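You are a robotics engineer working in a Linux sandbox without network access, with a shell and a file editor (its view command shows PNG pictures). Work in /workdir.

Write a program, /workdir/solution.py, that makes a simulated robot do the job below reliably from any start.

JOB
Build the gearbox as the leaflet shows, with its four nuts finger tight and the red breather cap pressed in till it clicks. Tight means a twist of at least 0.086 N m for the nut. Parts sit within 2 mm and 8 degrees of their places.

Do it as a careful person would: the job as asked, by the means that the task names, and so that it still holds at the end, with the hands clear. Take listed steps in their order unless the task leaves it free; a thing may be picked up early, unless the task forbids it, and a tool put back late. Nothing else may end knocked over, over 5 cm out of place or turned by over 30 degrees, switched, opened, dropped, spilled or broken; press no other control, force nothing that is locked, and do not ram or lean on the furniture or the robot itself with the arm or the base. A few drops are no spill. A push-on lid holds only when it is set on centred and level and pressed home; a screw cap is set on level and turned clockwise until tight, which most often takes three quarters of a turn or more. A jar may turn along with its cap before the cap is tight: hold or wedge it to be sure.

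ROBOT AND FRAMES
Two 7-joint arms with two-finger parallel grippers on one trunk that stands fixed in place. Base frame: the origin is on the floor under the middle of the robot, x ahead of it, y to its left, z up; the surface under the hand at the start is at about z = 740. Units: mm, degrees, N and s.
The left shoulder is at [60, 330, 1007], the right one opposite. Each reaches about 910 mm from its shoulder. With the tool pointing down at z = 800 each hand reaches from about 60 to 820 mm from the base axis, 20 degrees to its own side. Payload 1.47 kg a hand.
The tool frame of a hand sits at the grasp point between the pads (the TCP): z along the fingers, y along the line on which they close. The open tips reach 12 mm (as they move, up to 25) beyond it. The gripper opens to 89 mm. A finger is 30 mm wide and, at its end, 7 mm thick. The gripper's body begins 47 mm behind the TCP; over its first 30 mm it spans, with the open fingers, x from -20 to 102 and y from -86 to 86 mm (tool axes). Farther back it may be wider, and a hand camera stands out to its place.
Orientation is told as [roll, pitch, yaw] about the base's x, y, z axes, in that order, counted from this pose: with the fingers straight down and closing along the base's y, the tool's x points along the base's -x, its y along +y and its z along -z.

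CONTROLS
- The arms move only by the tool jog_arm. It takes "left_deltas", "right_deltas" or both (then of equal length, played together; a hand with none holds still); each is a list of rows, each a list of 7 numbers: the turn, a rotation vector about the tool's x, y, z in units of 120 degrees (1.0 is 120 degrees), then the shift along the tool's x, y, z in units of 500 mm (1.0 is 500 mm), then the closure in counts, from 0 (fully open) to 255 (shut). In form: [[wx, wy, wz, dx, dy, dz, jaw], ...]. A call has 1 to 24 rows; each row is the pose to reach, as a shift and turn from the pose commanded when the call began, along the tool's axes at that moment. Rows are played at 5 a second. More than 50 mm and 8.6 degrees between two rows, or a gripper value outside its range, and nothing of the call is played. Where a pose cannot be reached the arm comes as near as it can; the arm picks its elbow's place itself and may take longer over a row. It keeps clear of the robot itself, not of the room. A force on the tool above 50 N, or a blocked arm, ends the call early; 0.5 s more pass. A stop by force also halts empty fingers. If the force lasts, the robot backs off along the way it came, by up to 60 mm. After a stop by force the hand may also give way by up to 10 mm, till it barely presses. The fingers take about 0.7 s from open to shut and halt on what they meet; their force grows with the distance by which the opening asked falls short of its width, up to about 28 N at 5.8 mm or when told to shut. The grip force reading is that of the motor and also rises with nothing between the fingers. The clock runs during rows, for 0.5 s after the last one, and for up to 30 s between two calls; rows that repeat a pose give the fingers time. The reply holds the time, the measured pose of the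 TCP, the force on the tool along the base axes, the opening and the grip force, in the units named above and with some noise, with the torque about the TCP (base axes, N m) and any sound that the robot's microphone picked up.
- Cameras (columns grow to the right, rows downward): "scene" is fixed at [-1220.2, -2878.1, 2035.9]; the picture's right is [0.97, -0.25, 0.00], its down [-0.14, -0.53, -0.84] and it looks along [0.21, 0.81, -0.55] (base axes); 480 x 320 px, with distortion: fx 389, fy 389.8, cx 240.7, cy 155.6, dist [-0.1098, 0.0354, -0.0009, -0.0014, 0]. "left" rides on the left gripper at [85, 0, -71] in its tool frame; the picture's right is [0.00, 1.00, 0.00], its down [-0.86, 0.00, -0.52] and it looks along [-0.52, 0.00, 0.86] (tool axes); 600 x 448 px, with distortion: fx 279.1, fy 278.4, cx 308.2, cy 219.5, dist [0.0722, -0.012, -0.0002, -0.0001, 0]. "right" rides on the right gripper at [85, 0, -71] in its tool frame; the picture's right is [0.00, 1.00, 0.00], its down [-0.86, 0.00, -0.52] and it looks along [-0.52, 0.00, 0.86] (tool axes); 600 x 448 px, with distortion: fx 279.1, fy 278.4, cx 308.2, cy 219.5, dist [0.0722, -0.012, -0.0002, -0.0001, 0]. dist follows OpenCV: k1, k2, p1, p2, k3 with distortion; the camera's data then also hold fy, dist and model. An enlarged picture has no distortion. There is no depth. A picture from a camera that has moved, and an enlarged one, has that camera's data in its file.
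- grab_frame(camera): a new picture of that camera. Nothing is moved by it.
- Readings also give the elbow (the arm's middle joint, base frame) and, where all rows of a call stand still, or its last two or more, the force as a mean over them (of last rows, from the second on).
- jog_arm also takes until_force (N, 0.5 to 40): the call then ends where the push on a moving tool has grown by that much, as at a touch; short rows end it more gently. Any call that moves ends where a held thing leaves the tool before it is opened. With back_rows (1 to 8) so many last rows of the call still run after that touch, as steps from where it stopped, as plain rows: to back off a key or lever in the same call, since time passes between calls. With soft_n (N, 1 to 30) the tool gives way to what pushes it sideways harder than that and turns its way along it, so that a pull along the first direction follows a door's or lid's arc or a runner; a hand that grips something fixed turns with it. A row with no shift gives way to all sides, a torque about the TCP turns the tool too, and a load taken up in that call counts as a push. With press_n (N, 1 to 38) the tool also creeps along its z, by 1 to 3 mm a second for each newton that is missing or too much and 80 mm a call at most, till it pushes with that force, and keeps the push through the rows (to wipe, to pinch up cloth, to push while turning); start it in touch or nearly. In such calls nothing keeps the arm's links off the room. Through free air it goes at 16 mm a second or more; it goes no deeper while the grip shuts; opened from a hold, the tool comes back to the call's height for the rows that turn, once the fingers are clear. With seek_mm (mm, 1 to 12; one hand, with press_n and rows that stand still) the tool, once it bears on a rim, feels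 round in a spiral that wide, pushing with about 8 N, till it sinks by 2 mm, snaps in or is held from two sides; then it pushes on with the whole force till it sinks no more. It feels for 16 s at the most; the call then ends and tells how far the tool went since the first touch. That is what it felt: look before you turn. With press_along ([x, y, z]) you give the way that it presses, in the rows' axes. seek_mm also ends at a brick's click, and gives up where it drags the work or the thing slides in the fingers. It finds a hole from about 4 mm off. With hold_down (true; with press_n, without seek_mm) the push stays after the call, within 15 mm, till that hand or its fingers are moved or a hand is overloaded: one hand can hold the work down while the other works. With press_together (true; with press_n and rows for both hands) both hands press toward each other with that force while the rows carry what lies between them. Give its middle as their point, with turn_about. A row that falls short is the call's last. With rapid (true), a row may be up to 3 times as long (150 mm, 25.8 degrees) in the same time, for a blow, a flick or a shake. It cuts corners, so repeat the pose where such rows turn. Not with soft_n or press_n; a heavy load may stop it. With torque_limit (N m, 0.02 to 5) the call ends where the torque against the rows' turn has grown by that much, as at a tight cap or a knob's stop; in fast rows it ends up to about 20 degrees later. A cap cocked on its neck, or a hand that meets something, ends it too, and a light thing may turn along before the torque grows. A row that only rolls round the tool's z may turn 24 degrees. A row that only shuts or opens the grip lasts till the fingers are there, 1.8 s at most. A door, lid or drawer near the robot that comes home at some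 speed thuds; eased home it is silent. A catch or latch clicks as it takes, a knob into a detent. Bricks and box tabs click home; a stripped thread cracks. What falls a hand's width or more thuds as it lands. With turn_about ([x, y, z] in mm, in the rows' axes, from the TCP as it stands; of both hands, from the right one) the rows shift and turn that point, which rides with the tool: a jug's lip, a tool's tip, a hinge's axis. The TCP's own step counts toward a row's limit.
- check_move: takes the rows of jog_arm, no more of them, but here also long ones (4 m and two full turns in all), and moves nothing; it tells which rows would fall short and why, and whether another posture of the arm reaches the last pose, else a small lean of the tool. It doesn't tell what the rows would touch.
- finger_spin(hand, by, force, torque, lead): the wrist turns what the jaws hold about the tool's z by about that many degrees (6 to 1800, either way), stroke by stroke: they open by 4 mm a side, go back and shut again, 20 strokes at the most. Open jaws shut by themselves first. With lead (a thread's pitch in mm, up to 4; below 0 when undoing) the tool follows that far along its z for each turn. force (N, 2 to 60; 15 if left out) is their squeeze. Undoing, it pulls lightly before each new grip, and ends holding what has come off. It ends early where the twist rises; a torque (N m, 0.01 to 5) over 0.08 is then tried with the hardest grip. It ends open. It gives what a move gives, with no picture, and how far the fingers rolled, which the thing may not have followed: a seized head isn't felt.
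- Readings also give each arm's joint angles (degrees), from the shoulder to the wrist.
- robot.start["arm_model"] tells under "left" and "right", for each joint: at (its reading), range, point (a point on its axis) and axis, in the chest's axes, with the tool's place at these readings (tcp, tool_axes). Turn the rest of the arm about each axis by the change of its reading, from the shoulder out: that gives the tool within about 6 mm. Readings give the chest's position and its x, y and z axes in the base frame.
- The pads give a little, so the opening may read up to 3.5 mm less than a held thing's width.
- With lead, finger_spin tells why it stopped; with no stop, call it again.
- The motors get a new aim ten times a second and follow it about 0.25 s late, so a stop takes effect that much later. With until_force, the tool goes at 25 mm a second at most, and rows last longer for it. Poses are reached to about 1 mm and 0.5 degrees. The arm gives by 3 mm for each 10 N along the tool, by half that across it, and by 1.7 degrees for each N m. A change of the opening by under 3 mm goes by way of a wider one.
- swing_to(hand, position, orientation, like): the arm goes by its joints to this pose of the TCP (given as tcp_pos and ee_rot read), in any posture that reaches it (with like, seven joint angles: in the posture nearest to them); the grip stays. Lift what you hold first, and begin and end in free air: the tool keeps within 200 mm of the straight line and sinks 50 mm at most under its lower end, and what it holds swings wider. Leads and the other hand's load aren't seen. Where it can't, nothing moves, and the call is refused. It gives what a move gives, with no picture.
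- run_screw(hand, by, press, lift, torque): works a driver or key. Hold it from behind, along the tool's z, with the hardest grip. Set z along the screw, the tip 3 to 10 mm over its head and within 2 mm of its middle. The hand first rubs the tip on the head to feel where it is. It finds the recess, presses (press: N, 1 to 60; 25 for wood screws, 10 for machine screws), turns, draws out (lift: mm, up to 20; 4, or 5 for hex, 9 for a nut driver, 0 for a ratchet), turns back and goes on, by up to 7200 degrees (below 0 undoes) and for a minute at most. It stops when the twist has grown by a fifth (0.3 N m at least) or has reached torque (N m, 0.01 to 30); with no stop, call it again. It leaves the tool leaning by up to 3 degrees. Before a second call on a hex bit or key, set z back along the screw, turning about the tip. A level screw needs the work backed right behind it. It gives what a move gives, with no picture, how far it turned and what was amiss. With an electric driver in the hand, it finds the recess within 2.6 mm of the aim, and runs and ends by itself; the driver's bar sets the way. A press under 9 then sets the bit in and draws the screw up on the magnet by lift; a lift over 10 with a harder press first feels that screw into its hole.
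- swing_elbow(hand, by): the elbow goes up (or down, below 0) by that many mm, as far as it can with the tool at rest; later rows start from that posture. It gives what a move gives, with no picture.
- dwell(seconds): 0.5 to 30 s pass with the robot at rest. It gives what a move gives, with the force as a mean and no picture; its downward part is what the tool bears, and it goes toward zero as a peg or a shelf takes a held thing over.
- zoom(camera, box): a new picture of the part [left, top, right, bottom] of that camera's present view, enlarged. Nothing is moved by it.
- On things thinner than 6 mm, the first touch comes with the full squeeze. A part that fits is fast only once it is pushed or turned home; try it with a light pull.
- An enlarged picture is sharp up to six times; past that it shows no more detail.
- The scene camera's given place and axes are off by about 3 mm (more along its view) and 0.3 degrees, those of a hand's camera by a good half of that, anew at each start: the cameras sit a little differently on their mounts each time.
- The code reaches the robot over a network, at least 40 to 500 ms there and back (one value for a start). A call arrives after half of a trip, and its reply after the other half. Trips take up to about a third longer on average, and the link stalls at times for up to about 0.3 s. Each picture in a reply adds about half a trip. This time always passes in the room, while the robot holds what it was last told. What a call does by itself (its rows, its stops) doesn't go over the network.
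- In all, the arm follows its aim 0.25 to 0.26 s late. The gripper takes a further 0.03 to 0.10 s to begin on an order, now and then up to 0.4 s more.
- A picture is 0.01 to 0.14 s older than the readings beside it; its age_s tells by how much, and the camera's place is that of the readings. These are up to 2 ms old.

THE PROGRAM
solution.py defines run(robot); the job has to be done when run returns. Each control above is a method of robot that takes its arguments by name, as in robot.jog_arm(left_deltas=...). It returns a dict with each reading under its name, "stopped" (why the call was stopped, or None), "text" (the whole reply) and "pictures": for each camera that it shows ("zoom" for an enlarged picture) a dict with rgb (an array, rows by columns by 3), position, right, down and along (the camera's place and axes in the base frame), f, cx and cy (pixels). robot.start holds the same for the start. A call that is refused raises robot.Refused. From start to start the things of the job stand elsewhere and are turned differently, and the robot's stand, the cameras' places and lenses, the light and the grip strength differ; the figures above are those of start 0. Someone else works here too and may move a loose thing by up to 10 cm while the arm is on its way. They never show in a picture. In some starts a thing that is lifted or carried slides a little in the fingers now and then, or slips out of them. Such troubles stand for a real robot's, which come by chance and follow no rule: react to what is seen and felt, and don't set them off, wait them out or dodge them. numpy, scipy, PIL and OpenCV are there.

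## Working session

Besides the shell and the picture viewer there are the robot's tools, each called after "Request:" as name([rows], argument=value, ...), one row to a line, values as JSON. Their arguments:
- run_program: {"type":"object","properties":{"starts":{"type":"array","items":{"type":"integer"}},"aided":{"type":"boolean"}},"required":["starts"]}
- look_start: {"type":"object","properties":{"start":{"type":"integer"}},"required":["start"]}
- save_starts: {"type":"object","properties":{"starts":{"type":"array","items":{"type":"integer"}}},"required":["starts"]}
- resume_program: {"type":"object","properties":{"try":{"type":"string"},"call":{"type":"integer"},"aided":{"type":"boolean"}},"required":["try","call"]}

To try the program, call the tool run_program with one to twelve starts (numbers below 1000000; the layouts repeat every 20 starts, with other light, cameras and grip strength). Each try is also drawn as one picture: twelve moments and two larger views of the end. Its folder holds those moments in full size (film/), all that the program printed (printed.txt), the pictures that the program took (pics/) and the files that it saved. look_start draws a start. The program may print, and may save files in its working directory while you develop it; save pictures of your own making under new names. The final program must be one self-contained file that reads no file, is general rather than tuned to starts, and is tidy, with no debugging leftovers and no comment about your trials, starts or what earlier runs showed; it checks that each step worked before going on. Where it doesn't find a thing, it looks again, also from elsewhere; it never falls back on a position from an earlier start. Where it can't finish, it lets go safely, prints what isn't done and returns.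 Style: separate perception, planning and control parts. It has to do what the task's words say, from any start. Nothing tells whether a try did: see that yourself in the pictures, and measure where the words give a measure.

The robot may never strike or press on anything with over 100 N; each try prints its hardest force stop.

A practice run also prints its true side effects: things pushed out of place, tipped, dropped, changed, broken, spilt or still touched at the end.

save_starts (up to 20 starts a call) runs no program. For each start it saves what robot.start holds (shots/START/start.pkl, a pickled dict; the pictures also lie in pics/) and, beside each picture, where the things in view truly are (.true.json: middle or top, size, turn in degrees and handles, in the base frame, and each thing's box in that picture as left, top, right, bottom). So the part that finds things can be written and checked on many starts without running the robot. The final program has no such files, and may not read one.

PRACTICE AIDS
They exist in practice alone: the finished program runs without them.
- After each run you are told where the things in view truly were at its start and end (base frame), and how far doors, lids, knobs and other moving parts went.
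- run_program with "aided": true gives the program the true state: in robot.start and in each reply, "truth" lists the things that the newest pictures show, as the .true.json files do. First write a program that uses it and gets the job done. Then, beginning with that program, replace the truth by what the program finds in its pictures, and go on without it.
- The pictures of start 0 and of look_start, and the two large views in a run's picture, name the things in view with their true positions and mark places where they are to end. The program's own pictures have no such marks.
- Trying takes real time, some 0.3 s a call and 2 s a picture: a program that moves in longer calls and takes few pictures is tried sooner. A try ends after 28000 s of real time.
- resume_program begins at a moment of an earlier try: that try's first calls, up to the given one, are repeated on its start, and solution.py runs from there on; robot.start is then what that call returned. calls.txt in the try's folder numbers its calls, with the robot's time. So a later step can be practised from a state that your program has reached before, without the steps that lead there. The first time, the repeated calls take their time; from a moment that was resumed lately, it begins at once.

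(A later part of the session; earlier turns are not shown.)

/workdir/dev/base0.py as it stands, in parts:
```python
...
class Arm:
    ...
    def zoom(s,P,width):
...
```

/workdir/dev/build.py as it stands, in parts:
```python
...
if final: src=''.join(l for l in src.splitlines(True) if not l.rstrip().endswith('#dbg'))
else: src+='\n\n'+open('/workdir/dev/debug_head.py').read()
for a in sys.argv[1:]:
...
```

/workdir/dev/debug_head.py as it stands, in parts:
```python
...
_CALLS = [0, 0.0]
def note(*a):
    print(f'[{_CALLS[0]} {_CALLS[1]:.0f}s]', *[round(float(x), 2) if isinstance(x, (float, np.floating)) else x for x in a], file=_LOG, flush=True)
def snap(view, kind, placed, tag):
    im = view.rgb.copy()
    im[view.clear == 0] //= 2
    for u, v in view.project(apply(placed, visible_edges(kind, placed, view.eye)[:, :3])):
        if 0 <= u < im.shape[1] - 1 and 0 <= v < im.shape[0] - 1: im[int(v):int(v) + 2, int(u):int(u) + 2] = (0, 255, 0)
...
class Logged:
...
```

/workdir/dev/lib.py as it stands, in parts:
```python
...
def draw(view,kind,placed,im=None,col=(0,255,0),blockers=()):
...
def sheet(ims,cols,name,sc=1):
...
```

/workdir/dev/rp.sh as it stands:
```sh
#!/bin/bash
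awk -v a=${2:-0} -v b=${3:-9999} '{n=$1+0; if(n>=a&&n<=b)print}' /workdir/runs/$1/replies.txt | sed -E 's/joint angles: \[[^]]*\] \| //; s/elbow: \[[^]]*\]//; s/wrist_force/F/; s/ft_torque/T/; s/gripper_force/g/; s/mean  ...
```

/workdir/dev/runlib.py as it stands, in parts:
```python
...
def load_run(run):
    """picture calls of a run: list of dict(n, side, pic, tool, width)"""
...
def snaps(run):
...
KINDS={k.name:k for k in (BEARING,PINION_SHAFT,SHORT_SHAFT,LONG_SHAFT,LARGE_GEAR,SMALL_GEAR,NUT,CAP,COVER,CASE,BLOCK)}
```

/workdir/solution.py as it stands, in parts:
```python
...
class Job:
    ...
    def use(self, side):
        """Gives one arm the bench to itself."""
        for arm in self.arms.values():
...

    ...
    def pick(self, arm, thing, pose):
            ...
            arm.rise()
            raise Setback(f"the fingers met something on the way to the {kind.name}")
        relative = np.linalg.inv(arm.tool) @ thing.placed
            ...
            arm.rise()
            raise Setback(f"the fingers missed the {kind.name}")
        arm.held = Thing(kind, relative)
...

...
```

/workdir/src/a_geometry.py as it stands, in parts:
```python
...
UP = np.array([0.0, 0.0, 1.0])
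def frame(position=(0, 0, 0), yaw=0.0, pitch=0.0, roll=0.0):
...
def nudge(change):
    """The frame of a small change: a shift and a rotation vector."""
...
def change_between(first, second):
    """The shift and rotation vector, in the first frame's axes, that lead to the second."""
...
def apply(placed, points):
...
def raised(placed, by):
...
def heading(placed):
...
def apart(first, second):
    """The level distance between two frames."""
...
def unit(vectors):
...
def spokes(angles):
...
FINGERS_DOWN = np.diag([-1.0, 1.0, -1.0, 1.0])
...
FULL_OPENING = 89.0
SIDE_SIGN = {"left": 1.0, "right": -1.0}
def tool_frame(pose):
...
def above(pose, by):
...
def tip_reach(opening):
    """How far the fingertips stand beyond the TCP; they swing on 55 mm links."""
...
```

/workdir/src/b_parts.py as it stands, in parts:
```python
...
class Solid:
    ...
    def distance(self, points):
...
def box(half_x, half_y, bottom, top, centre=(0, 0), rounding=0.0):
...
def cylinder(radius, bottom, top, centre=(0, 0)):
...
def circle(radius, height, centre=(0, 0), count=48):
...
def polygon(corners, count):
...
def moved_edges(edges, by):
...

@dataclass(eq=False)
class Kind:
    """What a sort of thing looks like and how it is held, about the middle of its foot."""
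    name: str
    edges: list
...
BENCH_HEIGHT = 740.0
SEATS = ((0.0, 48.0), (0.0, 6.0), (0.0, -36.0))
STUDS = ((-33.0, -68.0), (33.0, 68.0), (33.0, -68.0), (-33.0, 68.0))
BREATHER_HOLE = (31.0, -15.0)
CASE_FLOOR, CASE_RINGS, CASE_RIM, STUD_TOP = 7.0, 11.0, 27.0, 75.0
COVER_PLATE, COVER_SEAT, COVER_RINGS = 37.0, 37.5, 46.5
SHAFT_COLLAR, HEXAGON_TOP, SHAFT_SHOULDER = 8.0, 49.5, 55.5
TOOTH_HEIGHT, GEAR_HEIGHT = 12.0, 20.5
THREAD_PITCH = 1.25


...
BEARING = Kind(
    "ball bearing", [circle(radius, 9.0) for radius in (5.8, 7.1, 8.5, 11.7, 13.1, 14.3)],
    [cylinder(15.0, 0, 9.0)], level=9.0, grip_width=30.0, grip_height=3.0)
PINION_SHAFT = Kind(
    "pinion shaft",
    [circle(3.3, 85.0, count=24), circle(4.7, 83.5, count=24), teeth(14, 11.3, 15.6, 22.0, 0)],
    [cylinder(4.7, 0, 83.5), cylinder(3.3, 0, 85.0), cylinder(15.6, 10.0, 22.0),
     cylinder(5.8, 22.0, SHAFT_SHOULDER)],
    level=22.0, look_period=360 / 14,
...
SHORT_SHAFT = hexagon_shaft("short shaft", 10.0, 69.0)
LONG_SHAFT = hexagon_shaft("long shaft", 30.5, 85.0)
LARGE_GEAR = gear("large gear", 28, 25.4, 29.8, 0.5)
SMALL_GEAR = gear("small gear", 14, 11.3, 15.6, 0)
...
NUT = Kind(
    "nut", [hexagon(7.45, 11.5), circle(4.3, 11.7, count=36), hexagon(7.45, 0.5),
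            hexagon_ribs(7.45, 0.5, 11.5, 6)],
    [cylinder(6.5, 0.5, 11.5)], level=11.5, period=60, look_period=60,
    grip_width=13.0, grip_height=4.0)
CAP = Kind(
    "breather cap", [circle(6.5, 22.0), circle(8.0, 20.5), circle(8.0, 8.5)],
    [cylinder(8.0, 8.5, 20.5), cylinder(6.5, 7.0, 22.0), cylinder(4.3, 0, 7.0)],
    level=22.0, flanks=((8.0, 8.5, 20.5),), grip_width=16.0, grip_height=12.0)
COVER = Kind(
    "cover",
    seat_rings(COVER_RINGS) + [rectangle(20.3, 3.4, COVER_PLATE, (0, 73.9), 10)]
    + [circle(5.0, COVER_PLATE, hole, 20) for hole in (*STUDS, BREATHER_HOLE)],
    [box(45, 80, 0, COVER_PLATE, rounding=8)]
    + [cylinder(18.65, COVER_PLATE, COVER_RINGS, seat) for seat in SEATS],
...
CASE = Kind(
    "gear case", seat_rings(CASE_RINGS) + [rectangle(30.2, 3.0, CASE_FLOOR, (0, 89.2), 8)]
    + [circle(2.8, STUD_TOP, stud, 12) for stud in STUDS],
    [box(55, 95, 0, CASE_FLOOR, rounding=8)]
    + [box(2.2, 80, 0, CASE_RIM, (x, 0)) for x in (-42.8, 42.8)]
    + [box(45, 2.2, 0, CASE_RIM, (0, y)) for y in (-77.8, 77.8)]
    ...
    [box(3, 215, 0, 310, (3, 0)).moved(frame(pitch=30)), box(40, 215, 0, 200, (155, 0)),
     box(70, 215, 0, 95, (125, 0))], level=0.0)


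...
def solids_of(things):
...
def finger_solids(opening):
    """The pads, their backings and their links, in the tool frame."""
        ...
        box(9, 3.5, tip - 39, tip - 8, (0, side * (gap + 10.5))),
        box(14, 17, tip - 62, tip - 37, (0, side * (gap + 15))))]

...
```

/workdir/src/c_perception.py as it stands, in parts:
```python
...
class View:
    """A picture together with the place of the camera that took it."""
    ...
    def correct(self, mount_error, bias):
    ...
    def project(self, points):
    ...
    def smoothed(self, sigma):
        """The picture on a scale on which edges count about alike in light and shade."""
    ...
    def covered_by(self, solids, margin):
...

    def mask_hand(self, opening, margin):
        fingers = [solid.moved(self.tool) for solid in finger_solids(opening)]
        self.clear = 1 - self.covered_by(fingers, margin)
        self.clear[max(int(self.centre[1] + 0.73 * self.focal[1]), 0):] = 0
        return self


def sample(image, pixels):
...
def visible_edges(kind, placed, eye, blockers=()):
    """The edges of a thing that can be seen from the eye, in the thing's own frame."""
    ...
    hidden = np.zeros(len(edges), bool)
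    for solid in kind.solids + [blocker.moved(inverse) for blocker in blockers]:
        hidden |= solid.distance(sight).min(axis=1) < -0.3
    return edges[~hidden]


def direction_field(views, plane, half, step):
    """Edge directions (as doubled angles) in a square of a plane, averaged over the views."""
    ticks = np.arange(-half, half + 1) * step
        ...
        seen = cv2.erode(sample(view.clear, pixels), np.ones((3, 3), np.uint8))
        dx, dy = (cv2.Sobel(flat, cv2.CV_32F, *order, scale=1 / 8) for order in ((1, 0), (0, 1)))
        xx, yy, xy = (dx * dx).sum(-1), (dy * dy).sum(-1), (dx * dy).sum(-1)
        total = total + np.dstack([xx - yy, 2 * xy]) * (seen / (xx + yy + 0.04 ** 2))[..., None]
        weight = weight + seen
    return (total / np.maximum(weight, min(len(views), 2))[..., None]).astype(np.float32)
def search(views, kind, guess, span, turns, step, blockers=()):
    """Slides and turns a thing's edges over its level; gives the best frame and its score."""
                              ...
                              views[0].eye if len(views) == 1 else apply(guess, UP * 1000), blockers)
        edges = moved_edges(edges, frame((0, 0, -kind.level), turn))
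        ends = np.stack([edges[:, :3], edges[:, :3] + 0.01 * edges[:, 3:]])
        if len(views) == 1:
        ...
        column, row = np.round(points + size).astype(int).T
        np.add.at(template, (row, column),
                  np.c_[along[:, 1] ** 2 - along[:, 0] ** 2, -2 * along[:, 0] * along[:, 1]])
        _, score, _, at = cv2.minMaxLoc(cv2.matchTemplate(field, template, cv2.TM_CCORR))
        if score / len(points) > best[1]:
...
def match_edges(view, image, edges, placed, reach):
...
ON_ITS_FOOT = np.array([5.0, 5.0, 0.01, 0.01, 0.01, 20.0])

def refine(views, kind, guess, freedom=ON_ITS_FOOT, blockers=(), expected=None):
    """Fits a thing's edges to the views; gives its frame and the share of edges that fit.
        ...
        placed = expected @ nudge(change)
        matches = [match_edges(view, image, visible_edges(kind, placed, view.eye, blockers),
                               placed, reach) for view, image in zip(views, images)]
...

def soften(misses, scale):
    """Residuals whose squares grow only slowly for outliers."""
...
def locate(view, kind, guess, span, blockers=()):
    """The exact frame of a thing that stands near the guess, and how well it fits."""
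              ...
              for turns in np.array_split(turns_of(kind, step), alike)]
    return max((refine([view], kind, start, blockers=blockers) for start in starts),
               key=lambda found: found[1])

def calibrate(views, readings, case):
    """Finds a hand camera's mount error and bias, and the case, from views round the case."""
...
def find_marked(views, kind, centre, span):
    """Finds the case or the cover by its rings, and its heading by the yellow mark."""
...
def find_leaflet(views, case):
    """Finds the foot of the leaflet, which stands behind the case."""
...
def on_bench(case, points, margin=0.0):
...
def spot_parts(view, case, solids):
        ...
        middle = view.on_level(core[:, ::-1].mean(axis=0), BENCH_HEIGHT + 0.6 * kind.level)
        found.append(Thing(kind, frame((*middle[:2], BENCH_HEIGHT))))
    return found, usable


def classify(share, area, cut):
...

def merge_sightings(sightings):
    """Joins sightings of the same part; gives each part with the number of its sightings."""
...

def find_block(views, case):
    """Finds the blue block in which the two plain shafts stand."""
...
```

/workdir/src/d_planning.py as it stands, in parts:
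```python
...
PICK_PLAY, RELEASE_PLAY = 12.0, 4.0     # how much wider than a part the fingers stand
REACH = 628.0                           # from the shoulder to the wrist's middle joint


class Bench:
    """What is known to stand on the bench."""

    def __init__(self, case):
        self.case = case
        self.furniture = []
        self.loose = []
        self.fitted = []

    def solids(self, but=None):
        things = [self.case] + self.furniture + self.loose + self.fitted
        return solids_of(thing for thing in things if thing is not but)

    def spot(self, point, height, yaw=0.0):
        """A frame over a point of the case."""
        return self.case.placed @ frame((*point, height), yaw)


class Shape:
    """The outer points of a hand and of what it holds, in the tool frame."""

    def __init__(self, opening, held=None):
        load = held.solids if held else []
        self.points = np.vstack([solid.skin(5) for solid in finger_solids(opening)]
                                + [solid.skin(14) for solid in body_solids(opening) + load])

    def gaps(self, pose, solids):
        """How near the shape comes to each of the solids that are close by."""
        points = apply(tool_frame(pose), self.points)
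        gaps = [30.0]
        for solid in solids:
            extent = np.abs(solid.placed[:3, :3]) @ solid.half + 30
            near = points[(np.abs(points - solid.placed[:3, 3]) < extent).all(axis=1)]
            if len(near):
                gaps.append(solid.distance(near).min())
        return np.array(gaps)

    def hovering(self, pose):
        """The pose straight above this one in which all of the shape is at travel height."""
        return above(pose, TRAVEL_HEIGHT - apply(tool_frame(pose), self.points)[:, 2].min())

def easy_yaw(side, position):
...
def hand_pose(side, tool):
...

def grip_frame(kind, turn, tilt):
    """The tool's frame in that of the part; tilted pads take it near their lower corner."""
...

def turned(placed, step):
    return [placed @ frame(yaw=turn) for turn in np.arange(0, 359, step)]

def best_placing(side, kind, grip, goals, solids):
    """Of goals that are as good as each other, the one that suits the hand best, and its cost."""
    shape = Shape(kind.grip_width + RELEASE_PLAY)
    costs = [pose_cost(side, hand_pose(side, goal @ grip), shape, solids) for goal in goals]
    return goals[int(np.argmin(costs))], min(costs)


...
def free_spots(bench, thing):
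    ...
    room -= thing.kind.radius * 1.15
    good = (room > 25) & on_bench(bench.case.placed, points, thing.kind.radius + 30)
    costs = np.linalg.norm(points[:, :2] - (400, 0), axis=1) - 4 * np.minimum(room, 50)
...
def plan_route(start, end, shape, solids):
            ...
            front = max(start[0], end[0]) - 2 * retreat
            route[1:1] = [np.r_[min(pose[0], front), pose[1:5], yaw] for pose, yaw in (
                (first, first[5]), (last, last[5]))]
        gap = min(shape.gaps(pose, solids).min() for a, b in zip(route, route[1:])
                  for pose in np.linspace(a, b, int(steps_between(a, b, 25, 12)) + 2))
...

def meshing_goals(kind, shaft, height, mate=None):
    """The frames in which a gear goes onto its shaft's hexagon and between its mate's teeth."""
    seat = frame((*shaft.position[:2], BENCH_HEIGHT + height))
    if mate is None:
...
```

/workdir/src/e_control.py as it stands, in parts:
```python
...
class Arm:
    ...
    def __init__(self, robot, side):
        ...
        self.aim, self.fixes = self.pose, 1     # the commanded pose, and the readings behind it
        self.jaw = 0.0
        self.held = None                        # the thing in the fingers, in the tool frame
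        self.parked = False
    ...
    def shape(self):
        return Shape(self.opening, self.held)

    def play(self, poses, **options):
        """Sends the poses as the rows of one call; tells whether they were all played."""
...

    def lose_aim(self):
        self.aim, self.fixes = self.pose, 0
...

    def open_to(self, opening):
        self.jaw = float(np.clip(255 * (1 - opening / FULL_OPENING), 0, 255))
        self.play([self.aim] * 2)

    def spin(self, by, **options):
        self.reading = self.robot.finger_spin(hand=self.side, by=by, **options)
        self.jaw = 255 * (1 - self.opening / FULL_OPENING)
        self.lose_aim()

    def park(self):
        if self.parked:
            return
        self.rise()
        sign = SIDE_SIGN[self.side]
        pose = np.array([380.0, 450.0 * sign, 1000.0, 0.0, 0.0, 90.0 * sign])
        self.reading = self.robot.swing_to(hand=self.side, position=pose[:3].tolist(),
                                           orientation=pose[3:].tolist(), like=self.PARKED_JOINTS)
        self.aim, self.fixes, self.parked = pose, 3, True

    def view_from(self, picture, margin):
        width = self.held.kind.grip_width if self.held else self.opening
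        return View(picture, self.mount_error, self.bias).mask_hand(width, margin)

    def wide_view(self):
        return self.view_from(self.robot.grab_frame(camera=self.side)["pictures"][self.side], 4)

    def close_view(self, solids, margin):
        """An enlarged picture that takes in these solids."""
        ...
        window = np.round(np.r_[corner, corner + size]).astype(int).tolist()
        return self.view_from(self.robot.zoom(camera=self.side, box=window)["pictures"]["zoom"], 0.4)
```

```bash
cd /workdir && python3 - <<'EOF'
p='src/b_parts.py';s=open(p).read()
s=s.replace("= 7.0, 11.0, 27.0, 75.0","= 6.7, 11.0, 26.0, 75.0").replace("= 37.0, 37.5, 46.5","= 37.8, 38.3, 47.1")
s=s.replace("""    + [circle(2.8, STUD_TOP, stud, 12) for stud in STUDS],
""","""    + [circle(2.8, STUD_TOP, stud, 16) for stud in STUDS]
    + [polygon([(x, y, CASE_RIM - 0.4) for x, y in (
        (41, 50), (13, 75), (-13, 75), (-41, 50), (-41, -50), (-13, -75), (13, -75), (41, -50))], 10)],
""")
s=s.replace("box(14, 17, tip - 62, tip - 37, (0, side * (gap + 15))))]","box(14, 15, tip - 62, tip - 37, (0, side * (gap + 17))))]")
s=s.replace("""    [box(45, 80, 0, COVER_PLATE, rounding=8)]""","""    [box(45, 80, 0, COVER_PLATE, rounding=8)]""")
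s=s.replace('''

@dataclass(eq=False)
class Thing:''','''BACK_OF_BENCH = Kind("back of the bench", [], [box(40, 650, 0, 200, (405, 0))], level=0.0)


@dataclass(eq=False)
class Slot:
    """A place in the gearbox: its point in the case, and heights of the part's foot."""
    name: str
    kind: Kind
    point: tuple
    home: float
    entry: float                # where the part first meets the gearbox on its way down
    ring: float = None          # the top of a bearing's seat
    shaft: "Slot" = None        # the shaft that a gear goes onto
    mate: "Slot" = None         # the gear that it meshes with


def leaflet_steps():
    """The slots of the gearbox in the order in which the leaflet fills them."""
    names, shafts = ("input", "middle", "output"), (PINION_SHAFT, SHORT_SHAFT, LONG_SHAFT)
    tops = [CASE_FLOOR + shaft.height for shaft in shafts]
    pinion, short, long = (Slot(kind.name, kind, seat, CASE_FLOOR, CASE_FLOOR + BEARING.height)
                           for kind, seat in zip(shafts, SEATS))
    low, high, plate = CASE_FLOOR + 10, CASE_FLOOR + 10 + GEAR_HEIGHT, CASE_RIM + COVER_PLATE
    small = Slot("small gear", SMALL_GEAR, SEATS[1], high, tops[1], shaft=short)
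    return [
        *(Slot(f"lower {name} bearing", BEARING, seat, CASE_FLOOR, CASE_RINGS, CASE_RINGS)
          for name, seat in zip(names, SEATS)),
        pinion, short, long,
        Slot("middle large gear", LARGE_GEAR, SEATS[1], low, tops[1], shaft=short, mate=pinion),
        small,
        Slot("output large gear", LARGE_GEAR, SEATS[2], high, tops[2], shaft=long, mate=small),
        Slot("cover", COVER, (0, 0), CASE_RIM, STUD_TOP),
        *(Slot(f"upper {name} bearing", BEARING, seat, CASE_RIM + COVER_SEAT, top,
               CASE_RIM + COVER_RINGS) for name, seat, top in zip(names, SEATS, tops)),
        *(Slot(f"nut {k + 1}", NUT, stud, plate, STUD_TOP) for k, stud in enumerate(STUDS)),
        Slot("breather cap", CAP, BREATHER_HOLE, plate - CAP_STEM, plate)]


@dataclass(eq=False)
class Thing:''')
s=s.replace("THREAD_PITCH = 1.25\n","THREAD_PITCH, THREAD_START = 1.25, 71.8\nCAP_STEM = 7.0\n")
s=s.replace("box(70, 215, 0, 95, (125, 0))], level=0.0)\nBACK","box(70, 215, 0, 95, (125, 0))], level=0.0)\nBACK")
open(p,'w').write(s)

p='src/c_perception.py';s=open(p).read()
s=s.replace("""    def mask_hand(self, opening, margin):
        fingers = [solid.moved(self.tool) for solid in finger_solids(opening)]
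        self.clear = 1 - self.covered_by(fingers, margin)
        self.clear[max(int(self.centre[1] + 0.73 * self.focal[1]), 0):] = 0
        return self
""","""    def fingers(self, opening):
        return [solid.moved(self.tool) for solid in finger_solids(opening)]

    def mask_hand(self, opening):
        self.clear = 1 - self.covered_by(self.fingers(opening), 4)
        self.clear[max(int(self.centre[1] + 0.73 * self.focal[1]), 0):] = 0
        return self
""")
old=s[s.index("def refine("):s.index("def soften")]
new='''def refine(view, kind, guess, freedom=ON_ITS_FOOT, blockers=(), expected=None, pivot=None):
    """Fits a thing's edges to the view; gives its frame and the share of edges that fit.

    The freedom tells how far the thing may well have shifted and turned from the expected
    frame, along and about the axes of the pivot.
    """
    expected = guess if expected is None else expected
    pivot = expected if pivot is None else pivot
    lever = np.linalg.inv(pivot) @ expected
    image = view.smoothed(0.9)
    change, placed = change_between(pivot, guess @ np.linalg.inv(lever)), guess
    edges = visible_edges(kind, guess, view.eye, blockers)
    if len(edges) < 12:
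        return guess, 0.0
    for reach in (0.9, 0.6, 0.4, 0.3):
        match = match_edges(view, image, edges, placed, reach)

        def residuals(trial):
            misses = match.misses(pivot @ nudge(trial) @ lever) * match.weights
            return np.r_[soften(misses, reach / 4), 0.3 * trial / freedom]

        change = least_squares(residuals, change, method="lm", max_nfev=70).x
        placed = pivot @ nudge(change) @ lever
    return placed, float(np.mean(match.weights * (np.abs(match.misses(placed)) < 0.25)))


'''
s=s.replace(old,new).replace("refine([view],","refine(view,")
s=s.replace('''def calibrate(views''','''BETWEEN_PADS = np.array([5.0, 0.7, 5.0, 0.5, 15.0, 3.0])
UNSLIPPED = np.array([1.0, 0.7, 0.1, 0.3, 0.5, 2.0])


def slid(held, change):
    """A held thing's frame after it has shifted and turned between the pads."""
    pivot = frame((0, 0, tip_reach(held.kind.grip_width) - 6))
    return pivot @ nudge(change) @ np.linalg.inv(pivot) @ held.placed


def locate_held(view, held):
    """Where a thing now is in the fingers (in the tool frame), and how well it fits."""
    kind, expected = held.kind, view.tool @ held.placed
    fingers = view.fingers(kind.grip_width + 0.8)
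    pivot = view.tool @ frame((0, 0, tip_reach(kind.grip_width) - 6))
    stayed = refine(view, kind, expected, UNSLIPPED, fingers, expected, pivot)
    field = cv2.GaussianBlur(edge_directions(view.smoothed(1.0), 0.012), (0, 0), 1.5)
    shifts = np.stack(np.meshgrid(np.arange(-10, 10.1, 0.5), [0.0], np.arange(-6, 14.1, 0.5)), -1)
    shifts, candidates = shifts.reshape(-1, 3), []
    for tilt in np.arange(-24, 24.1, 2.0):
        placed = view.tool @ slid(held, [0, 0, 0, 0, tilt, 0])
        edges = moved_edges(visible_edges(kind, placed, view.eye, fingers), placed)[::2]
        along = unit(view.project(edges[:, :3] + 0.01 * edges[:, 3:]) - view.project(edges[:, :3]))
        pixels = view.project(edges[:, :3] + (shifts @ view.tool[:3, :3].T)[:, None])
        scores = np.sum(sample(field, pixels) * doubled(along), axis=-1).mean(axis=1)
        candidates.append((scores.max(), [*shifts[scores.argmax()], 0, tilt, 0]))
    moved = max((refine(view, kind, view.tool @ slid(held, change), BETWEEN_PADS, fingers,
                        expected, pivot) for _, change in sorted(candidates)[-3:]),
                key=lambda found: found[1])
    note('   held', *[x for p, f in (stayed, moved) for x in (change_between(pivot, p @ np.linalg.inv(expected) @ pivot), f)])  #dbg
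    placed, fit = moved if moved[1] > stayed[1] + 0.12 else stayed
    return np.linalg.inv(view.tool) @ placed, fit


def calibrate(views''')
s=s.replace('''def direction_field(views''','''def doubled(along):
    """What edge_directions shows on an edge that runs along these vectors."""
    return np.c_[along[:, 1] ** 2 - along[:, 0] ** 2, -2 * along[:, 0] * along[:, 1]]


def edge_directions(image, faint):
    """An image's gradients as doubled angles, of length one unless they are faint."""
    dx, dy = (cv2.Sobel(image, cv2.CV_32F, *order, scale=1 / 8) for order in ((1, 0), (0, 1)))
    xx, yy, xy = (dx * dx).sum(-1), (dy * dy).sum(-1), (dx * dy).sum(-1)
    return np.dstack([xx - yy, 2 * xy]) / (xx + yy + faint ** 2)[..., None]


def direction_field(views''')
s=s.replace('''        dx, dy = (cv2.Sobel(flat, cv2.CV_32F, *order, scale=1 / 8) for order in ((1, 0), (0, 1)))
        xx, yy, xy = (dx * dx).sum(-1), (dy * dy).sum(-1), (dx * dy).sum(-1)
        total = total + np.dstack([xx - yy, 2 * xy]) * (seen / (xx + yy + 0.04 ** 2))[..., None]
''','''        total = total + edge_directions(flat, 0.04) * seen[..., None]
''').replace('"""Edge directions (as doubled angles) in a square','"""Edge directions in a square')
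s=s.replace('''        np.add.at(template, (row, column),
                  np.c_[along[:, 1] ** 2 - along[:, 0] ** 2, -2 * along[:, 0] * along[:, 1]])
''','''        np.add.at(template, (row, column), doubled(along))
''')
s=s.replace("""        edges = moved_edges(edges, frame((0, 0, -kind.level), turn))
""","""        if len(edges) < 12:
            return guess, 0.0
        edges = moved_edges(edges, frame((0, 0, -kind.level), turn))
""")
s=s.replace("""    for solid in kind.solids + [blocker.moved(inverse) for blocker in blockers]:
        hidden |= solid.distance(sight).min(axis=1) < -0.3
""","""    middle = sight.mean(axis=0)
    spread = np.linalg.norm(edges[:, :3] - edges[:, :3].mean(axis=0), axis=1).max()
    for solid in kind.solids + [blocker.moved(inverse) for blocker in blockers]:
        if solid.distance(middle).min() < spread:
            hidden |= solid.distance(sight).min(axis=1) < -0.3
""")
s=s.replace("""        found.append(Thing(kind, frame((*middle[:2], BENCH_HEIGHT))))
    return found, usable
""","""        found.append(Thing(kind, frame((*middle[:2], BENCH_HEIGHT))))
    view.usable = usable  #dbg
    return found
""")
old=s[s.index("def merge_sightings"):s.index("def find_block")]
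new='''def spot_in_all(views, case, solids):
    """Joins the views' sightings; gives each part with its best view, the surest first."""
    groups = []
    for view in views:
        for thing in spot_parts(view, case, solids):
            group = next((g for g in groups if apart(g[0][0].placed, thing.placed) < 18), None)
            if group is None:
                groups.append([(thing, view)])
            else:
                group.append((thing, view))
    merged = []
    for group in sorted(groups, key=len, reverse=True):
        kinds = [thing.kind for thing, _ in group]
        kind = max(kinds, key=kinds.count)
        middle = np.median([thing.position for thing, _ in group if thing.kind is kind], axis=0)
        view = min((view for _, view in group), key=lambda v: np.linalg.norm(v.eye - middle))
        merged.append((Thing(kind, frame(middle)), view))
    return merged


'''
s=s.replace(old,new)
open(p,'w').write(s)

p='src/d_planning.py';s=open(p).read()
old=s[s.index("class Bench"):s.index("class Shape")]
new='''class Bench:
    """What is known to stand on the bench."""

    def __init__(self, case):
        self.case = case
        self.origin = case.placed       # where the case stood when the bench was first seen
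        self.furniture = []
        self.loose = []
        self.fitted = {}

    def solids(self, but=None):
        things = [self.case, *self.furniture, *self.loose, *self.fitted.values()]
        return solids_of(thing for thing in things if thing is not but)

    @property
    def cover(self):
        return next((thing for thing in self.fitted.values() if thing.kind is COVER), None)

    def move_gearbox(self, placed):
        change = placed @ np.linalg.inv(self.case.placed)
        for thing in (self.case, *self.fitted.values()):
            thing.placed = change @ thing.placed

    def home(self, slot):
        """The frame of a part that sits in its slot; the cover has some play on the studs."""
        base = self.cover if self.cover and slot.kind is not NUT else self.case
        return base.placed @ frame((*slot.point, BENCH_HEIGHT + slot.home - base.position[2]))

    def goals(self, slot):
        """The frames, one as good as another, to which the fingers bring a slot's part."""
        home = self.home(slot)
        if slot.kind is BEARING:
            return turned(raised(home, slot.ring - slot.home - BEARING.grip_height + 0.5), 10)
        if slot.kind in (NUT, CAP):
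            return turned(home, 10)
        if slot.shaft:
            return meshing_goals(slot.kind, home, self.fitted[slot.shaft], self.fitted.get(slot.mate))
        return [home] if slot.kind is COVER else turned(home @ frame(yaw=90), slot.kind.look_period)


'''
s=s.replace(old,new)
s=s.replace('''def meshing_goals(kind, shaft, height, mate=None):''','''def meshing_goals(kind, home, shaft, mate):''').replace("seat = frame((*shaft.position[:2], BENCH_HEIGHT + height))","seat = frame(home[:3, 3])")
old=s[s.index("def grip_frame"):s.index("def turned")]
new='''def grip_frame(kind, turn, tilt, offset):
    """The tool's frame in that of a part which it takes this far from the pads' middle."""
    rise = 15.0 * abs(np.sin(np.radians(tilt))) - offset * np.sin(np.radians(tilt))
    return (frame((0, 0, kind.grip_height + rise), turn, tilt) @ FINGERS_DOWN
            @ frame((offset, 0, -tip_reach(kind.grip_width))))


def grips_of(kind, tilts):
    """The ways to take a part: hexagons by their flats, the cover across its middle boss.

    Tilted pads take it near their lower corner. A nut is taken near an edge of the pads, so
    that they can turn it close to a boss of the cover.
    """
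    middle = frame((*SEATS[1], 0)) if kind is COVER else frame()
    if kind is COVER:
        turns = [across + off for across in (90, 270) for off in (0, -12, 12)]
    elif kind in (NUT, SHORT_SHAFT, LONG_SHAFT):
        turns = range(0, 360, 60)
    else:
        turns = range(0, 360, 10)
    upright = (-1, 1) if kind is NUT else (0,)
    return [middle @ grip_frame(kind, turn, tilt, 7.0 * edge) for turn in turns for tilt in tilts
            for edge in ((np.sign(tilt),) if tilt else upright)]


'''
s=s.replace(old,new)
s=s.replace('''    costs = [pose_cost(side, hand_pose(side, goal @ grip), shape, solids) for goal in goals]
    return goals[int(np.argmin(costs))], min(costs)
''','''    sweep = np.linspace(0, STROKE, 5) if kind is NUT else [0]
    costs = [max(pose_cost(side, screwed(hand_pose(side, goal @ grip), goal[:3, 3], turn), shape,
                           solids) for turn in sweep) for goal in goals]
    return goals[int(np.argmin(costs))], min(costs)
''')
s=s.replace('''def best_placing(''','''def screwed(pose, centre, turn):
    """The pose after the hand has followed a nut clockwise round its stud by this turn."""
    position = centre + apply(frame(yaw=-turn), pose[:3] - centre) - UP * THREAD_PITCH * turn / 360
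    return np.r_[position, pose[3:5], pose[5] - turn]


def best_placing(''')
s=s.replace('''REACH = 628.0 ''','''STROKE = 120.0                          # the turn given to a nut between two grips
REACH = 628.0 ''').replace("on_bench(bench.case.placed,","on_bench(bench.origin,")
s=s.replace('''            route[1:1] = [np.r_[min(pose[0], front), pose[1:5], yaw] for pose, yaw in (
                (first, first[5]), (last, last[5]))]
''','''            route[1:1] = [np.r_[min(pose[0], front), pose[1:]] for pose in (first, last)]
''')
open(p,'w').write(s)

p='src/e_control.py';s=open(p).read()
old=s[s.index("    def play("):s.index("    def lose_aim")]
new='''    def play(self, poses, openings=None, **options):
        """Sends the poses as the rows of one call; tells whether they were all played."""
        base, rows = tool_frame(self.aim), []
        for pose, opening in zip(poses, openings or [self.asked_opening] * len(poses)):
            change = change_between(base, tool_frame(pose))
            closure = 255 * (1 - opening / FULL_OPENING)
            rows.append(np.r_[change[3:] / 120, change[:3] / 500, closure].tolist())
        self.reading = self.robot.jog_arm(**{f"{self.side}_deltas": rows}, **options)
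        self.asked_opening, self.parked = opening, False
        stopped = self.reading["stopped"]
        if "press_n" in options or (stopped and "asked" not in stopped):
            self.lose_aim()
        elif stopped:
            way = np.vstack([np.linspace(a, b, 60) for a, b in zip([self.aim, *poses], poses)])
            self.aim = way[np.argmin(np.linalg.norm(way - self.pose, axis=1))]
        else:
            self.aim = poses[-1]
        if self.held and self.opening < 0.5 * self.held.kind.grip_width:
            name, self.held = self.held.kind.name, None
            raise Setback(f"the {name} slipped out of the fingers")
        return not stopped

'''
s=s.replace(old,new).replace("        self.jaw = 0.0\n","        self.asked_opening = FULL_OPENING\n")
old=s[s.index("    def open_to("):s.index("    def close_view")]
new='''    def open_to(self, opening):
        self.play([self.aim], [opening])

    def twist_about(self, centre):
        """The torque (N m) with which something resists a clockwise turn about this upright."""
        lever = (self.pose[:3] - centre) / 1000
        return float(self.read("ft_torque")[2] + np.cross(lever, self.read("wrist_force"))[2])

    def park(self, solids=None):
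        """Takes the arm out of the other's way and puts its elbow back in its usual place."""
        if self.parked:
            return
        sign = SIDE_SIGN[self.side]
        pose = np.array([380.0, 450.0 * sign, 1000.0, 0.0, 0.0, 90.0 * sign])
        if solids:
            self.travel(np.r_[min(self.aim[0], 480), self.aim[1], 980, 0, 0, self.aim[5]], solids)
        self.reading = self.robot.swing_to(hand=self.side, position=pose[:3].tolist(),
                                           orientation=pose[3:].tolist(), like=self.PARKED_JOINTS)
        self.aim, self.fixes, self.parked = pose, 3, True

    def wide_view(self):
        picture = self.robot.grab_frame(camera=self.side)["pictures"][self.side]
        return View(picture, self.mount_error, self.bias).mask_hand(self.opening)

'''
s=s.replace(old,new)
s=s.replace('''        return self.view_from(self.robot.zoom(camera=self.side, box=window)["pictures"]["zoom"], 0.4)
''','''        picture = self.robot.zoom(camera=self.side, box=window)["pictures"]["zoom"]
        return View(picture, self.mount_error, self.bias)
''')
s=s.replace('''    def play(self, poses, openings''','''    def bringing(self, goal):
        """The pose that brings the held thing to this frame."""
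        return hand_pose(self.side, goal @ np.linalg.inv(self.held.placed))

    @property
    def load(self):
        """The held thing where it now is."""
        return Thing(self.held.kind, self.tool @ self.held.placed)

    def play(self, poses, openings''')
s+='''

def insert(arm, goal):
    """Lowers the held part to its goal; where it catches, it feels and wriggles its way in."""
    pose = arm.bringing(goal)
    for attempt in range(4):
        arm.feel_to(np.r_[arm.aim[:2], pose[2] - 0.7, arm.aim[3:]], 5 if attempt == 0 else 9, 3)
        note('insert', arm.pose - pose, arm.read('wrist_force'), bool(arm.reading['stopped']))  #dbg
        if arm.pose[2] - pose[2] < 1.3:
            return True
        if attempt == 1:
            wriggle = [[0.8 * np.cos(a), 0.8 * np.sin(a), 0, 0, 0, 5 * np.sin(a / 2)]
                       for a in np.linspace(0, 4 * np.pi, 17)]
            scale = [1, 1, 0, 0, 0, 0.2 if arm.held.kind is COVER else 1]
            arm.play([*(arm.aim + np.multiply(wriggle, scale)), arm.aim], press_n=5)
        elif attempt == 2:
            arm.press(8, seek_mm=3)
    return False


def press_bearing(arm, slot):
    """Pushes a bearing that has been let go in its seat home with the fingertips."""
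    opening = 15.0
    top = BENCH_HEIGHT + slot.home + BEARING.height + tip_reach(opening)
    arm.move(above(arm.aim, 12))
    arm.open_to(opening)
    pose = np.r_[arm.aim[:2], top, 0, 0, arm.aim[5]]
    for depth, force in ((2, 14), (4, 22), (7, 32)):
        arm.feel_to(above(pose, -depth), force, 2)
        note('press bearing', arm.pose - pose, arm.read('wrist_force'), bool(arm.reading['stopped']))  #dbg
        if arm.pose[2] - top < 0.7:
            return True
    return False


def run_down(arm, centre):
    """Turns the held nut down its stud, stroke by stroke, till it is tight."""
    start, turned_by = arm.aim, 0.0
    wide = NUT.grip_width + 6
    for _ in range(28):
        poses = [screwed(start, centre, turn) for turn in np.linspace(0, STROKE, 7 if turned_by < 1800 else 16)[1:]]
        free = arm.play(poses, rapid=True, torque_limit=0.1)
        turn = start[5] - arm.aim[5]
        note('stroke', turned_by, turn, arm.pose - arm.aim, arm.read('wrist_force'), arm.twist_about(centre), arm.opening, arm.reading['stopped'])  #dbg
        if not free:
            for k in range(12):
                turn += 4
                arm.play([screwed(start, centre, turn)] * 2)
                note('   tighten', turn, arm.pose - arm.aim, arm.read('wrist_force'), arm.read('ft_torque'), arm.twist_about(centre), arm.opening)  #dbg
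                if arm.twist_about(centre) > 0.17:
                    return True
        turned_by += turn
        lower = above(start, -THREAD_PITCH * turn / 360)
        back = [screwed(lower, centre, t) for t in np.linspace(turn, turn % 60 if not free else 0, 7)[1:]]
        arm.play([arm.aim, *back, back[-1], back[-1]], [wide] * 8 + [0], rapid=True)
        start = lower
    return False
'''
open(p,'w').write(s)
EOF
cat > src/f_job.py <<'EOF'


# ======================================================================================
# The job
# ======================================================================================

GOOD_FIT = 0.42
SURVEY_STATIONS = ((360, 470), (590, 400), (590, 110), (400, 30), (360, 270))
GREY_KINDS = (NUT, PINION_SHAFT, SMALL_GEAR)
PLAIN_SHAFTS = (SHORT_SHAFT, LONG_SHAFT)


class Job:
    def __init__(self, robot):
        self.arms = {side: Arm(robot, side) for side in SIDE_SIGN}
        self.slots = leaflet_steps()
        self.bench = None

    def use(self, side):
        """Gives one arm the bench to itself."""
        for arm in self.arms.values():
            if arm.side != side:
                arm.park(self.bench and self.bench.solids())
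        return self.arms.get(side)

    # ---- Looking -------------------------------------------------------------------

    def look_over_bench(self):
        """Wide views of all the bench, each with the arm and the pose that took it."""
        stations = {}
        for side in sorted(SIDE_SIGN, key=lambda side: self.arms[side].parked):
            arm, sign = self.use(side), SIDE_SIGN[side]
            arm.park(self.bench and self.bench.solids())
            arm.open_to(FULL_OPENING)
            for x, y in SURVEY_STATIONS:
                pose = np.array([x, sign * y, 985, 0, 10, sign * 90.0])
                arm.move(pose)
                stations[arm.wide_view()] = (arm, pose)
        return stations

    def survey(self):
        stations = self.look_over_bench()
        views = list(stations)
        if self.bench is None:
            self.bench = Bench(find_marked(views, CASE, (500, 20), 170))
            self.bench.furniture = [find_leaflet(views, self.bench.origin)]
            self.calibrate()
            for view, (arm, _) in stations.items():
                view.correct(arm.mount_error, arm.bias)
        bench = self.bench
        block = find_block(views, bench.origin)
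        bench.furniture = [find_leaflet(views, bench.origin), block, Thing(BACK_OF_BENCH, bench.origin)]
        bench.loose = [] if bench.cover else [find_marked(views, COVER, (520, 100), 480)]
        fitted = [slot.kind for slot in bench.fitted]
        bench.loose += [Thing(kind, block.placed @ frame(socket))
                        for kind, socket in zip(PLAIN_SHAFTS, BLOCK_SOCKETS) if kind not in fitted]
        spotted = spot_in_all(views, bench.origin, bench.solids())
        note('survey', [(t.kind.name[:6], *t.position[:2].round().astype(int).tolist()) for t, _ in spotted])  #dbg
        bench.loose += [thing for thing, _ in spotted if thing.kind not in GREY_KINDS]
        for view, (arm, pose) in reversed(stations.items()):
            greys = [thing for thing, best in spotted if best is view and thing.kind in GREY_KINDS]
            if greys:
                self.use(arm.side).travel(pose, bench.solids())
            for thing in greys:
                thing.kind = PINION_SHAFT
                if self.inspect(arm, thing, GREY_KINDS):
                    bench.loose.append(thing)

    def calibrate(self):
        cases = []
        for side in sorted(SIDE_SIGN, key=lambda side: self.arms[side].parked):
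            arm, case = self.use(side), self.bench.case
            rings = [cylinder(19, 0, CASE_RINGS, seat).moved(case.placed) for seat in SEATS]
            views, tools = [], []
            for turn, back, height in ((-90, 0, 130), (0, -60, 130), (0, 85, 130), (0, 0, 230),
                                       (90, 0, 130)):
                yaw = easy_yaw(side, case.position) + SIDE_SIGN[side] * turn
                position = case.position + spokes(yaw) * back + UP * height
                arm.travel(np.r_[position, 0, 0, yaw], self.bench.solids())
                views.append(arm.close_view(rings, 12).mask_hand(arm.opening))
                tools.append(arm.tool)
            arm.mount_error, arm.bias, placed = calibrate(views, tools, case.placed)
            note('cal', side, arm.mount_error, arm.bias, placed[:3, 3], heading(placed))  #dbg
            cases.append(placed)
        self.bench.case.placed = cases[0] @ nudge(change_between(*cases) / 2)

    def inspect(self, arm, thing, kinds):
        """Looks closely at a loose part to see what and where it is; tells whether it is there."""
        view = arm.close_view(thing.solids, 14)
        blockers = self.bench.solids(but=thing) + view.fingers(arm.opening)
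        found = {kind: locate(view, kind, thing.placed, 14, blockers) for kind in kinds}
        kind = max(kinds, key=lambda kind: found[kind][1])
        placed, fit = found[kind]
        note('inspect', kind.name, placed[:3, 3], heading(placed), 'moved', (placed[:3, 3] - thing.position)[:2], 'fit', *[f for _, f in found.values()])  #dbg
        snap(view, kind, placed, 'inspect', blockers)  #dbg
        thing.kind, thing.placed = kind, placed
        return fit > GOOD_FIT

    def track_gearbox(self, arm):
        """Looks where the case is now, for it stands loose on the bench."""
        bench = self.bench
        top = bench.cover or bench.case
        view = arm.close_view(bench.case.solids[1:], 6)
        hand = view.fingers(arm.opening) + (arm.load.solids if arm.held else [])
        blockers = bench.solids(but=top) + hand
        guess, _ = search([view], top.kind, top.placed, 12, np.arange(-5, 5.1, 1), 0.8, blockers)
        placed, fit = refine(view, top.kind, guess, blockers=blockers)
        note('track', top.kind.name, change_between(top.placed, placed)[[0, 1, 5]], fit)  #dbg
        snap(view, top.kind, placed, 'track', blockers)  #dbg
        if fit < 0.3:
            return False
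        bench.move_gearbox(placed @ np.linalg.inv(top.placed) @ bench.case.placed)
        if bench.cover:
            case, fit = refine(view, CASE, bench.case.placed, np.array([0.7, 0.7, 0.01, 0.01, 0.01, 0.4]),
                               bench.solids(but=bench.case) + hand)
            note('   studs', change_between(bench.case.placed, case)[[0, 1, 5]], fit)  #dbg
            if fit > 0.3:
                bench.case.placed = case
        return True

    def check_hold(self, arm):
        view = arm.close_view(arm.load.solids, 9)
        placed, fit = locate_held(view, arm.held)
        snap(view, arm.held.kind, view.tool @ placed, 'hold', view.fingers(arm.held.kind.grip_width + 0.8))  #dbg
        if fit > 0.3:
            arm.held.placed = placed
        return fit > 0.3

    def check_seated(self, arm, slot, thing):
        home = self.bench.home(slot)
        home = frame(home[:3, 3], heading(thing.placed))
        view = arm.close_view(Thing(slot.kind, home).solids, 8)
        blockers = self.bench.solids() + view.fingers(arm.opening)
        guess, _ = search([view], slot.kind, home, 4, np.arange(-10, 10.1, 1), 0.3 if slot.kind is not COVER else 0.8, blockers)
        placed, fit = refine(view, slot.kind, guess, np.array([0.3, 0.3, 5, 1, 1, 20.0]), blockers, home)
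        note('verify', slot.name, change_between(home, placed), 'fit', fit)  #dbg
        snap(view, slot.kind, placed, 'verify', blockers)  #dbg
        thing.placed = frame(home[:3, 3], heading(placed))

    # ---- Handling ------------------------------------------------------------------

    def fetch(self, slot):
        """Takes a part for the slot into a hand that can bring it there."""
        bench, kind = self.bench, slot.kind
        thing = next((thing for thing in bench.loose if thing.kind is kind), None)
        if thing is None:
            raise Setback(f"no {kind.name} is in sight")
        goals, seen = bench.goals(slot), False
        for _ in range(8):
            plan = plan_transfer(bench, thing, goals) or plan_relay(bench, thing, goals)
            if plan is None:
                bench.loose.remove(thing)
                raise Setback(f"the fingers can't get at the {kind.name}")
            note('plan', kind.name, plan.side, hand_pose(plan.side, thing.placed @ plan.grip), plan.cost, 'direct' if plan.goals is goals else 'RELAY')  #dbg
            arm = self.use(plan.side)
            arm.asked_opening = kind.grip_width + PICK_PLAY
            pose = hand_pose(arm.side, thing.placed @ plan.grip)
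            arm.travel(arm.shape.hovering(pose), bench.solids())
            if not seen:
                seen = self.inspect(arm, thing, PLAIN_SHAFTS if kind in PLAIN_SHAFTS else [kind])
                if not seen or thing.kind is not kind:
                    raise Setback(f"the {kind.name} is no longer where it was")
                continue
            self.pick(arm, thing, pose)
            if plan.goals is goals:
                return arm
            thing, seen = self.put_down(arm, plan.goals), False
        raise Setback(f"no hand can bring the {kind.name} to the case")

    def pick(self, arm, thing, pose):
        kind = thing.kind
        if not arm.feel_to(pose, 4):
            raise Setback(f"the fingers met something on the way to the {kind.name}")
        relative = np.linalg.inv(arm.tool) @ thing.placed
        relative[1, 3] -= apply(relative, (*(SEATS[1] if kind is COVER else (0, 0)), kind.grip_height))[1]
        arm.open_to(0)
        note('gripped', kind.name, arm.opening, arm.read('gripper_force'), arm.pose - pose)  #dbg
        if abs(arm.opening - kind.grip_width + 1) > 3:
            raise Setback(f"the fingers missed the {kind.name}")
        arm.held = Thing(kind, relative)
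        self.bench.loose.remove(thing)
        arm.rise()

    def carry(self, arm, goals):
        solids = self.bench.solids()
        goal, cost = best_placing(arm.side, arm.held.kind, np.linalg.inv(arm.held.placed), goals, solids)
        note('carry', arm.bringing(goal), cost)  #dbg
        arm.travel(arm.shape.hovering(arm.bringing(goal)), solids)
        return goal

    def put_down(self, arm, spots):
        spot = self.carry(arm, spots)
        arm.feel_to(above(arm.bringing(spot), 20), 4)
        self.check_hold(arm)
        arm.move(above(arm.bringing(spot), 6))
        arm.feel_to(above(arm.bringing(spot), -1), 3, 1.5)
        thing = self.release(arm)
        thing.placed = frame((*thing.position[:2], BENCH_HEIGHT), heading(thing.placed))
        self.bench.loose.insert(0, thing)
        arm.rise()
        return thing

    def release(self, arm):
        thing, arm.held = arm.load, None
        arm.open_to(thing.kind.grip_width + RELEASE_PLAY)
        return thing

    def fit(self, slot):
        bench, kind = self.bench, slot.kind
        arm = self.fetch(slot)
        for _ in range(3):
            goal = self.carry(arm, bench.goals(slot))
            before = bench.home(slot)
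            if kind is not COVER:
                self.track_gearbox(arm)
            goal = bench.home(slot) @ np.linalg.inv(before) @ goal
            entry = raised(goal, BENCH_HEIGHT + slot.entry - goal[2, 3])
            arm.feel_to(above(arm.bringing(entry), 18), 4)
            self.check_hold(arm)
            arm.move(above(arm.bringing(entry), 5))
            if kind is NUT:
                goal = raised(goal, THREAD_START - slot.home)
            if kind is CAP:
                goal = raised(goal, 4)
            if insert(arm, goal):
                break
            arm.rise()
        else:
            raise Setback(f"the {slot.name} would not go in")
        if kind is NUT and not run_down(arm, arm.load.position - (arm.pose - arm.aim)[:3]):
            raise Setback(f"{slot.name} did not get tight")
        if kind is CAP:
            for force in (10, 18, 26):
                arm.press(force, rows=8)
                note('press', force, arm.load.position - goal[:3, 3], arm.read('wrist_force'), arm.reading['text'].splitlines()[-2:])  #dbg
        thing = self.release(arm)
        if kind is BEARING:
            press_bearing(arm, slot)
        arm.rise()
        self.check_seated(arm, slot, thing)
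        bench.fitted[slot] = thing

    def recover(self):
        for arm in self.arms.values():
            if arm.parked:
                continue
            if arm.held:
                arm.rise()
                self.put_down(arm, turned(free_spots(self.bench, arm.load)[0], 30))
            else:
                arm.open_to(min(arm.opening + RELEASE_PLAY, FULL_OPENING))
                arm.rise()
        self.survey()

    def build(self):
        if self.bench is None:
            self.survey()
        for slot in self.slots:
            for _ in range(3):
                if slot in self.bench.fitted:
                    break
                save_state(self)  #dbg
                try:
                    self.fit(slot)
                except Setback as setback:
                    print(f"{slot.name}: {setback}")
                    note('SETBACK', slot.name, setback)  #dbg
                    self.recover()
            if slot not in self.bench.fitted:
                print('gave up at', slot.name)
                break
        self.use(None)


def run(robot):
    robot = Logged(robot)  #dbg
    Job(robot).build()
EOF
sed -i 's/        return Shape(self.opening, self.held)/        return Shape(self.held.kind.grip_width if self.held else self.asked_opening, self.held)/' src/e_control.py
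python3 - <<'EOF'
p='/workdir/dev/debug_head.py';s=open(p).read()
s=s.replace("def snap(view, kind, placed, tag):","def snap(view, kind, placed, tag, blockers=()):").replace("visible_edges(kind, placed, view.eye)","visible_edges(kind, placed, view.eye, blockers)")
s+='''
_KINDS = {k.name: k for k in list(globals().values()) if isinstance(k, Kind)}
def save_state(job):
    b = job.bench; T = lambda t: (t.kind.name, t.placed)
    pickle.dump(dict(case=b.case.placed, origin=b.origin, furniture=[T(t) for t in b.furniture], loose=[T(t) for t in b.loose],
        fitted={s.name: T(t) for s, t in b.fitted.items()},
        arms={s: {k: v for k, v in vars(a).items() if k not in ('robot', 'lens', 'held', 'reading')} | dict(reading={k: v for k, v in a.reading.items() if k != 'pictures'}) for s, a in job.arms.items()}),
        open(f'state_{_CALLS[0]}.pkl', 'wb'))
def resumed(robot, folder, call):
    d = pickle.load(open(f'/workdir/runs/{folder}/state_{call}.pkl', 'rb'))
    robot = Logged(robot); _CALLS[0] = call
    robot.start = dict(d['arms']['left']['reading'], pictures={s: robot.grab_frame(camera=s)['pictures'][s] for s in SIDE_SIGN})
    job = Job(robot); T = lambda t: Thing(_KINDS[t[0]], t[1])
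    b = job.bench = Bench(Thing(CASE, d['case'])); b.origin = d['origin']
    b.furniture = [T(t) for t in d['furniture']]; b.loose = [T(t) for t in d['loose']]
    b.fitted = {s: T(d['fitted'][s.name]) for s in job.slots if s.name in d['fitted']}
    for s, a in job.arms.items(): vars(a).update(d['arms'][s])
    return job
'''
open(p,'w').write(s)
EOF
cat > dev/test_hold.py <<'EOF'
from runlib import *
CAL=pickle.load(open('view/cal.pkl','rb'));ims=[]
for run in ('008_start4','008_start13'):
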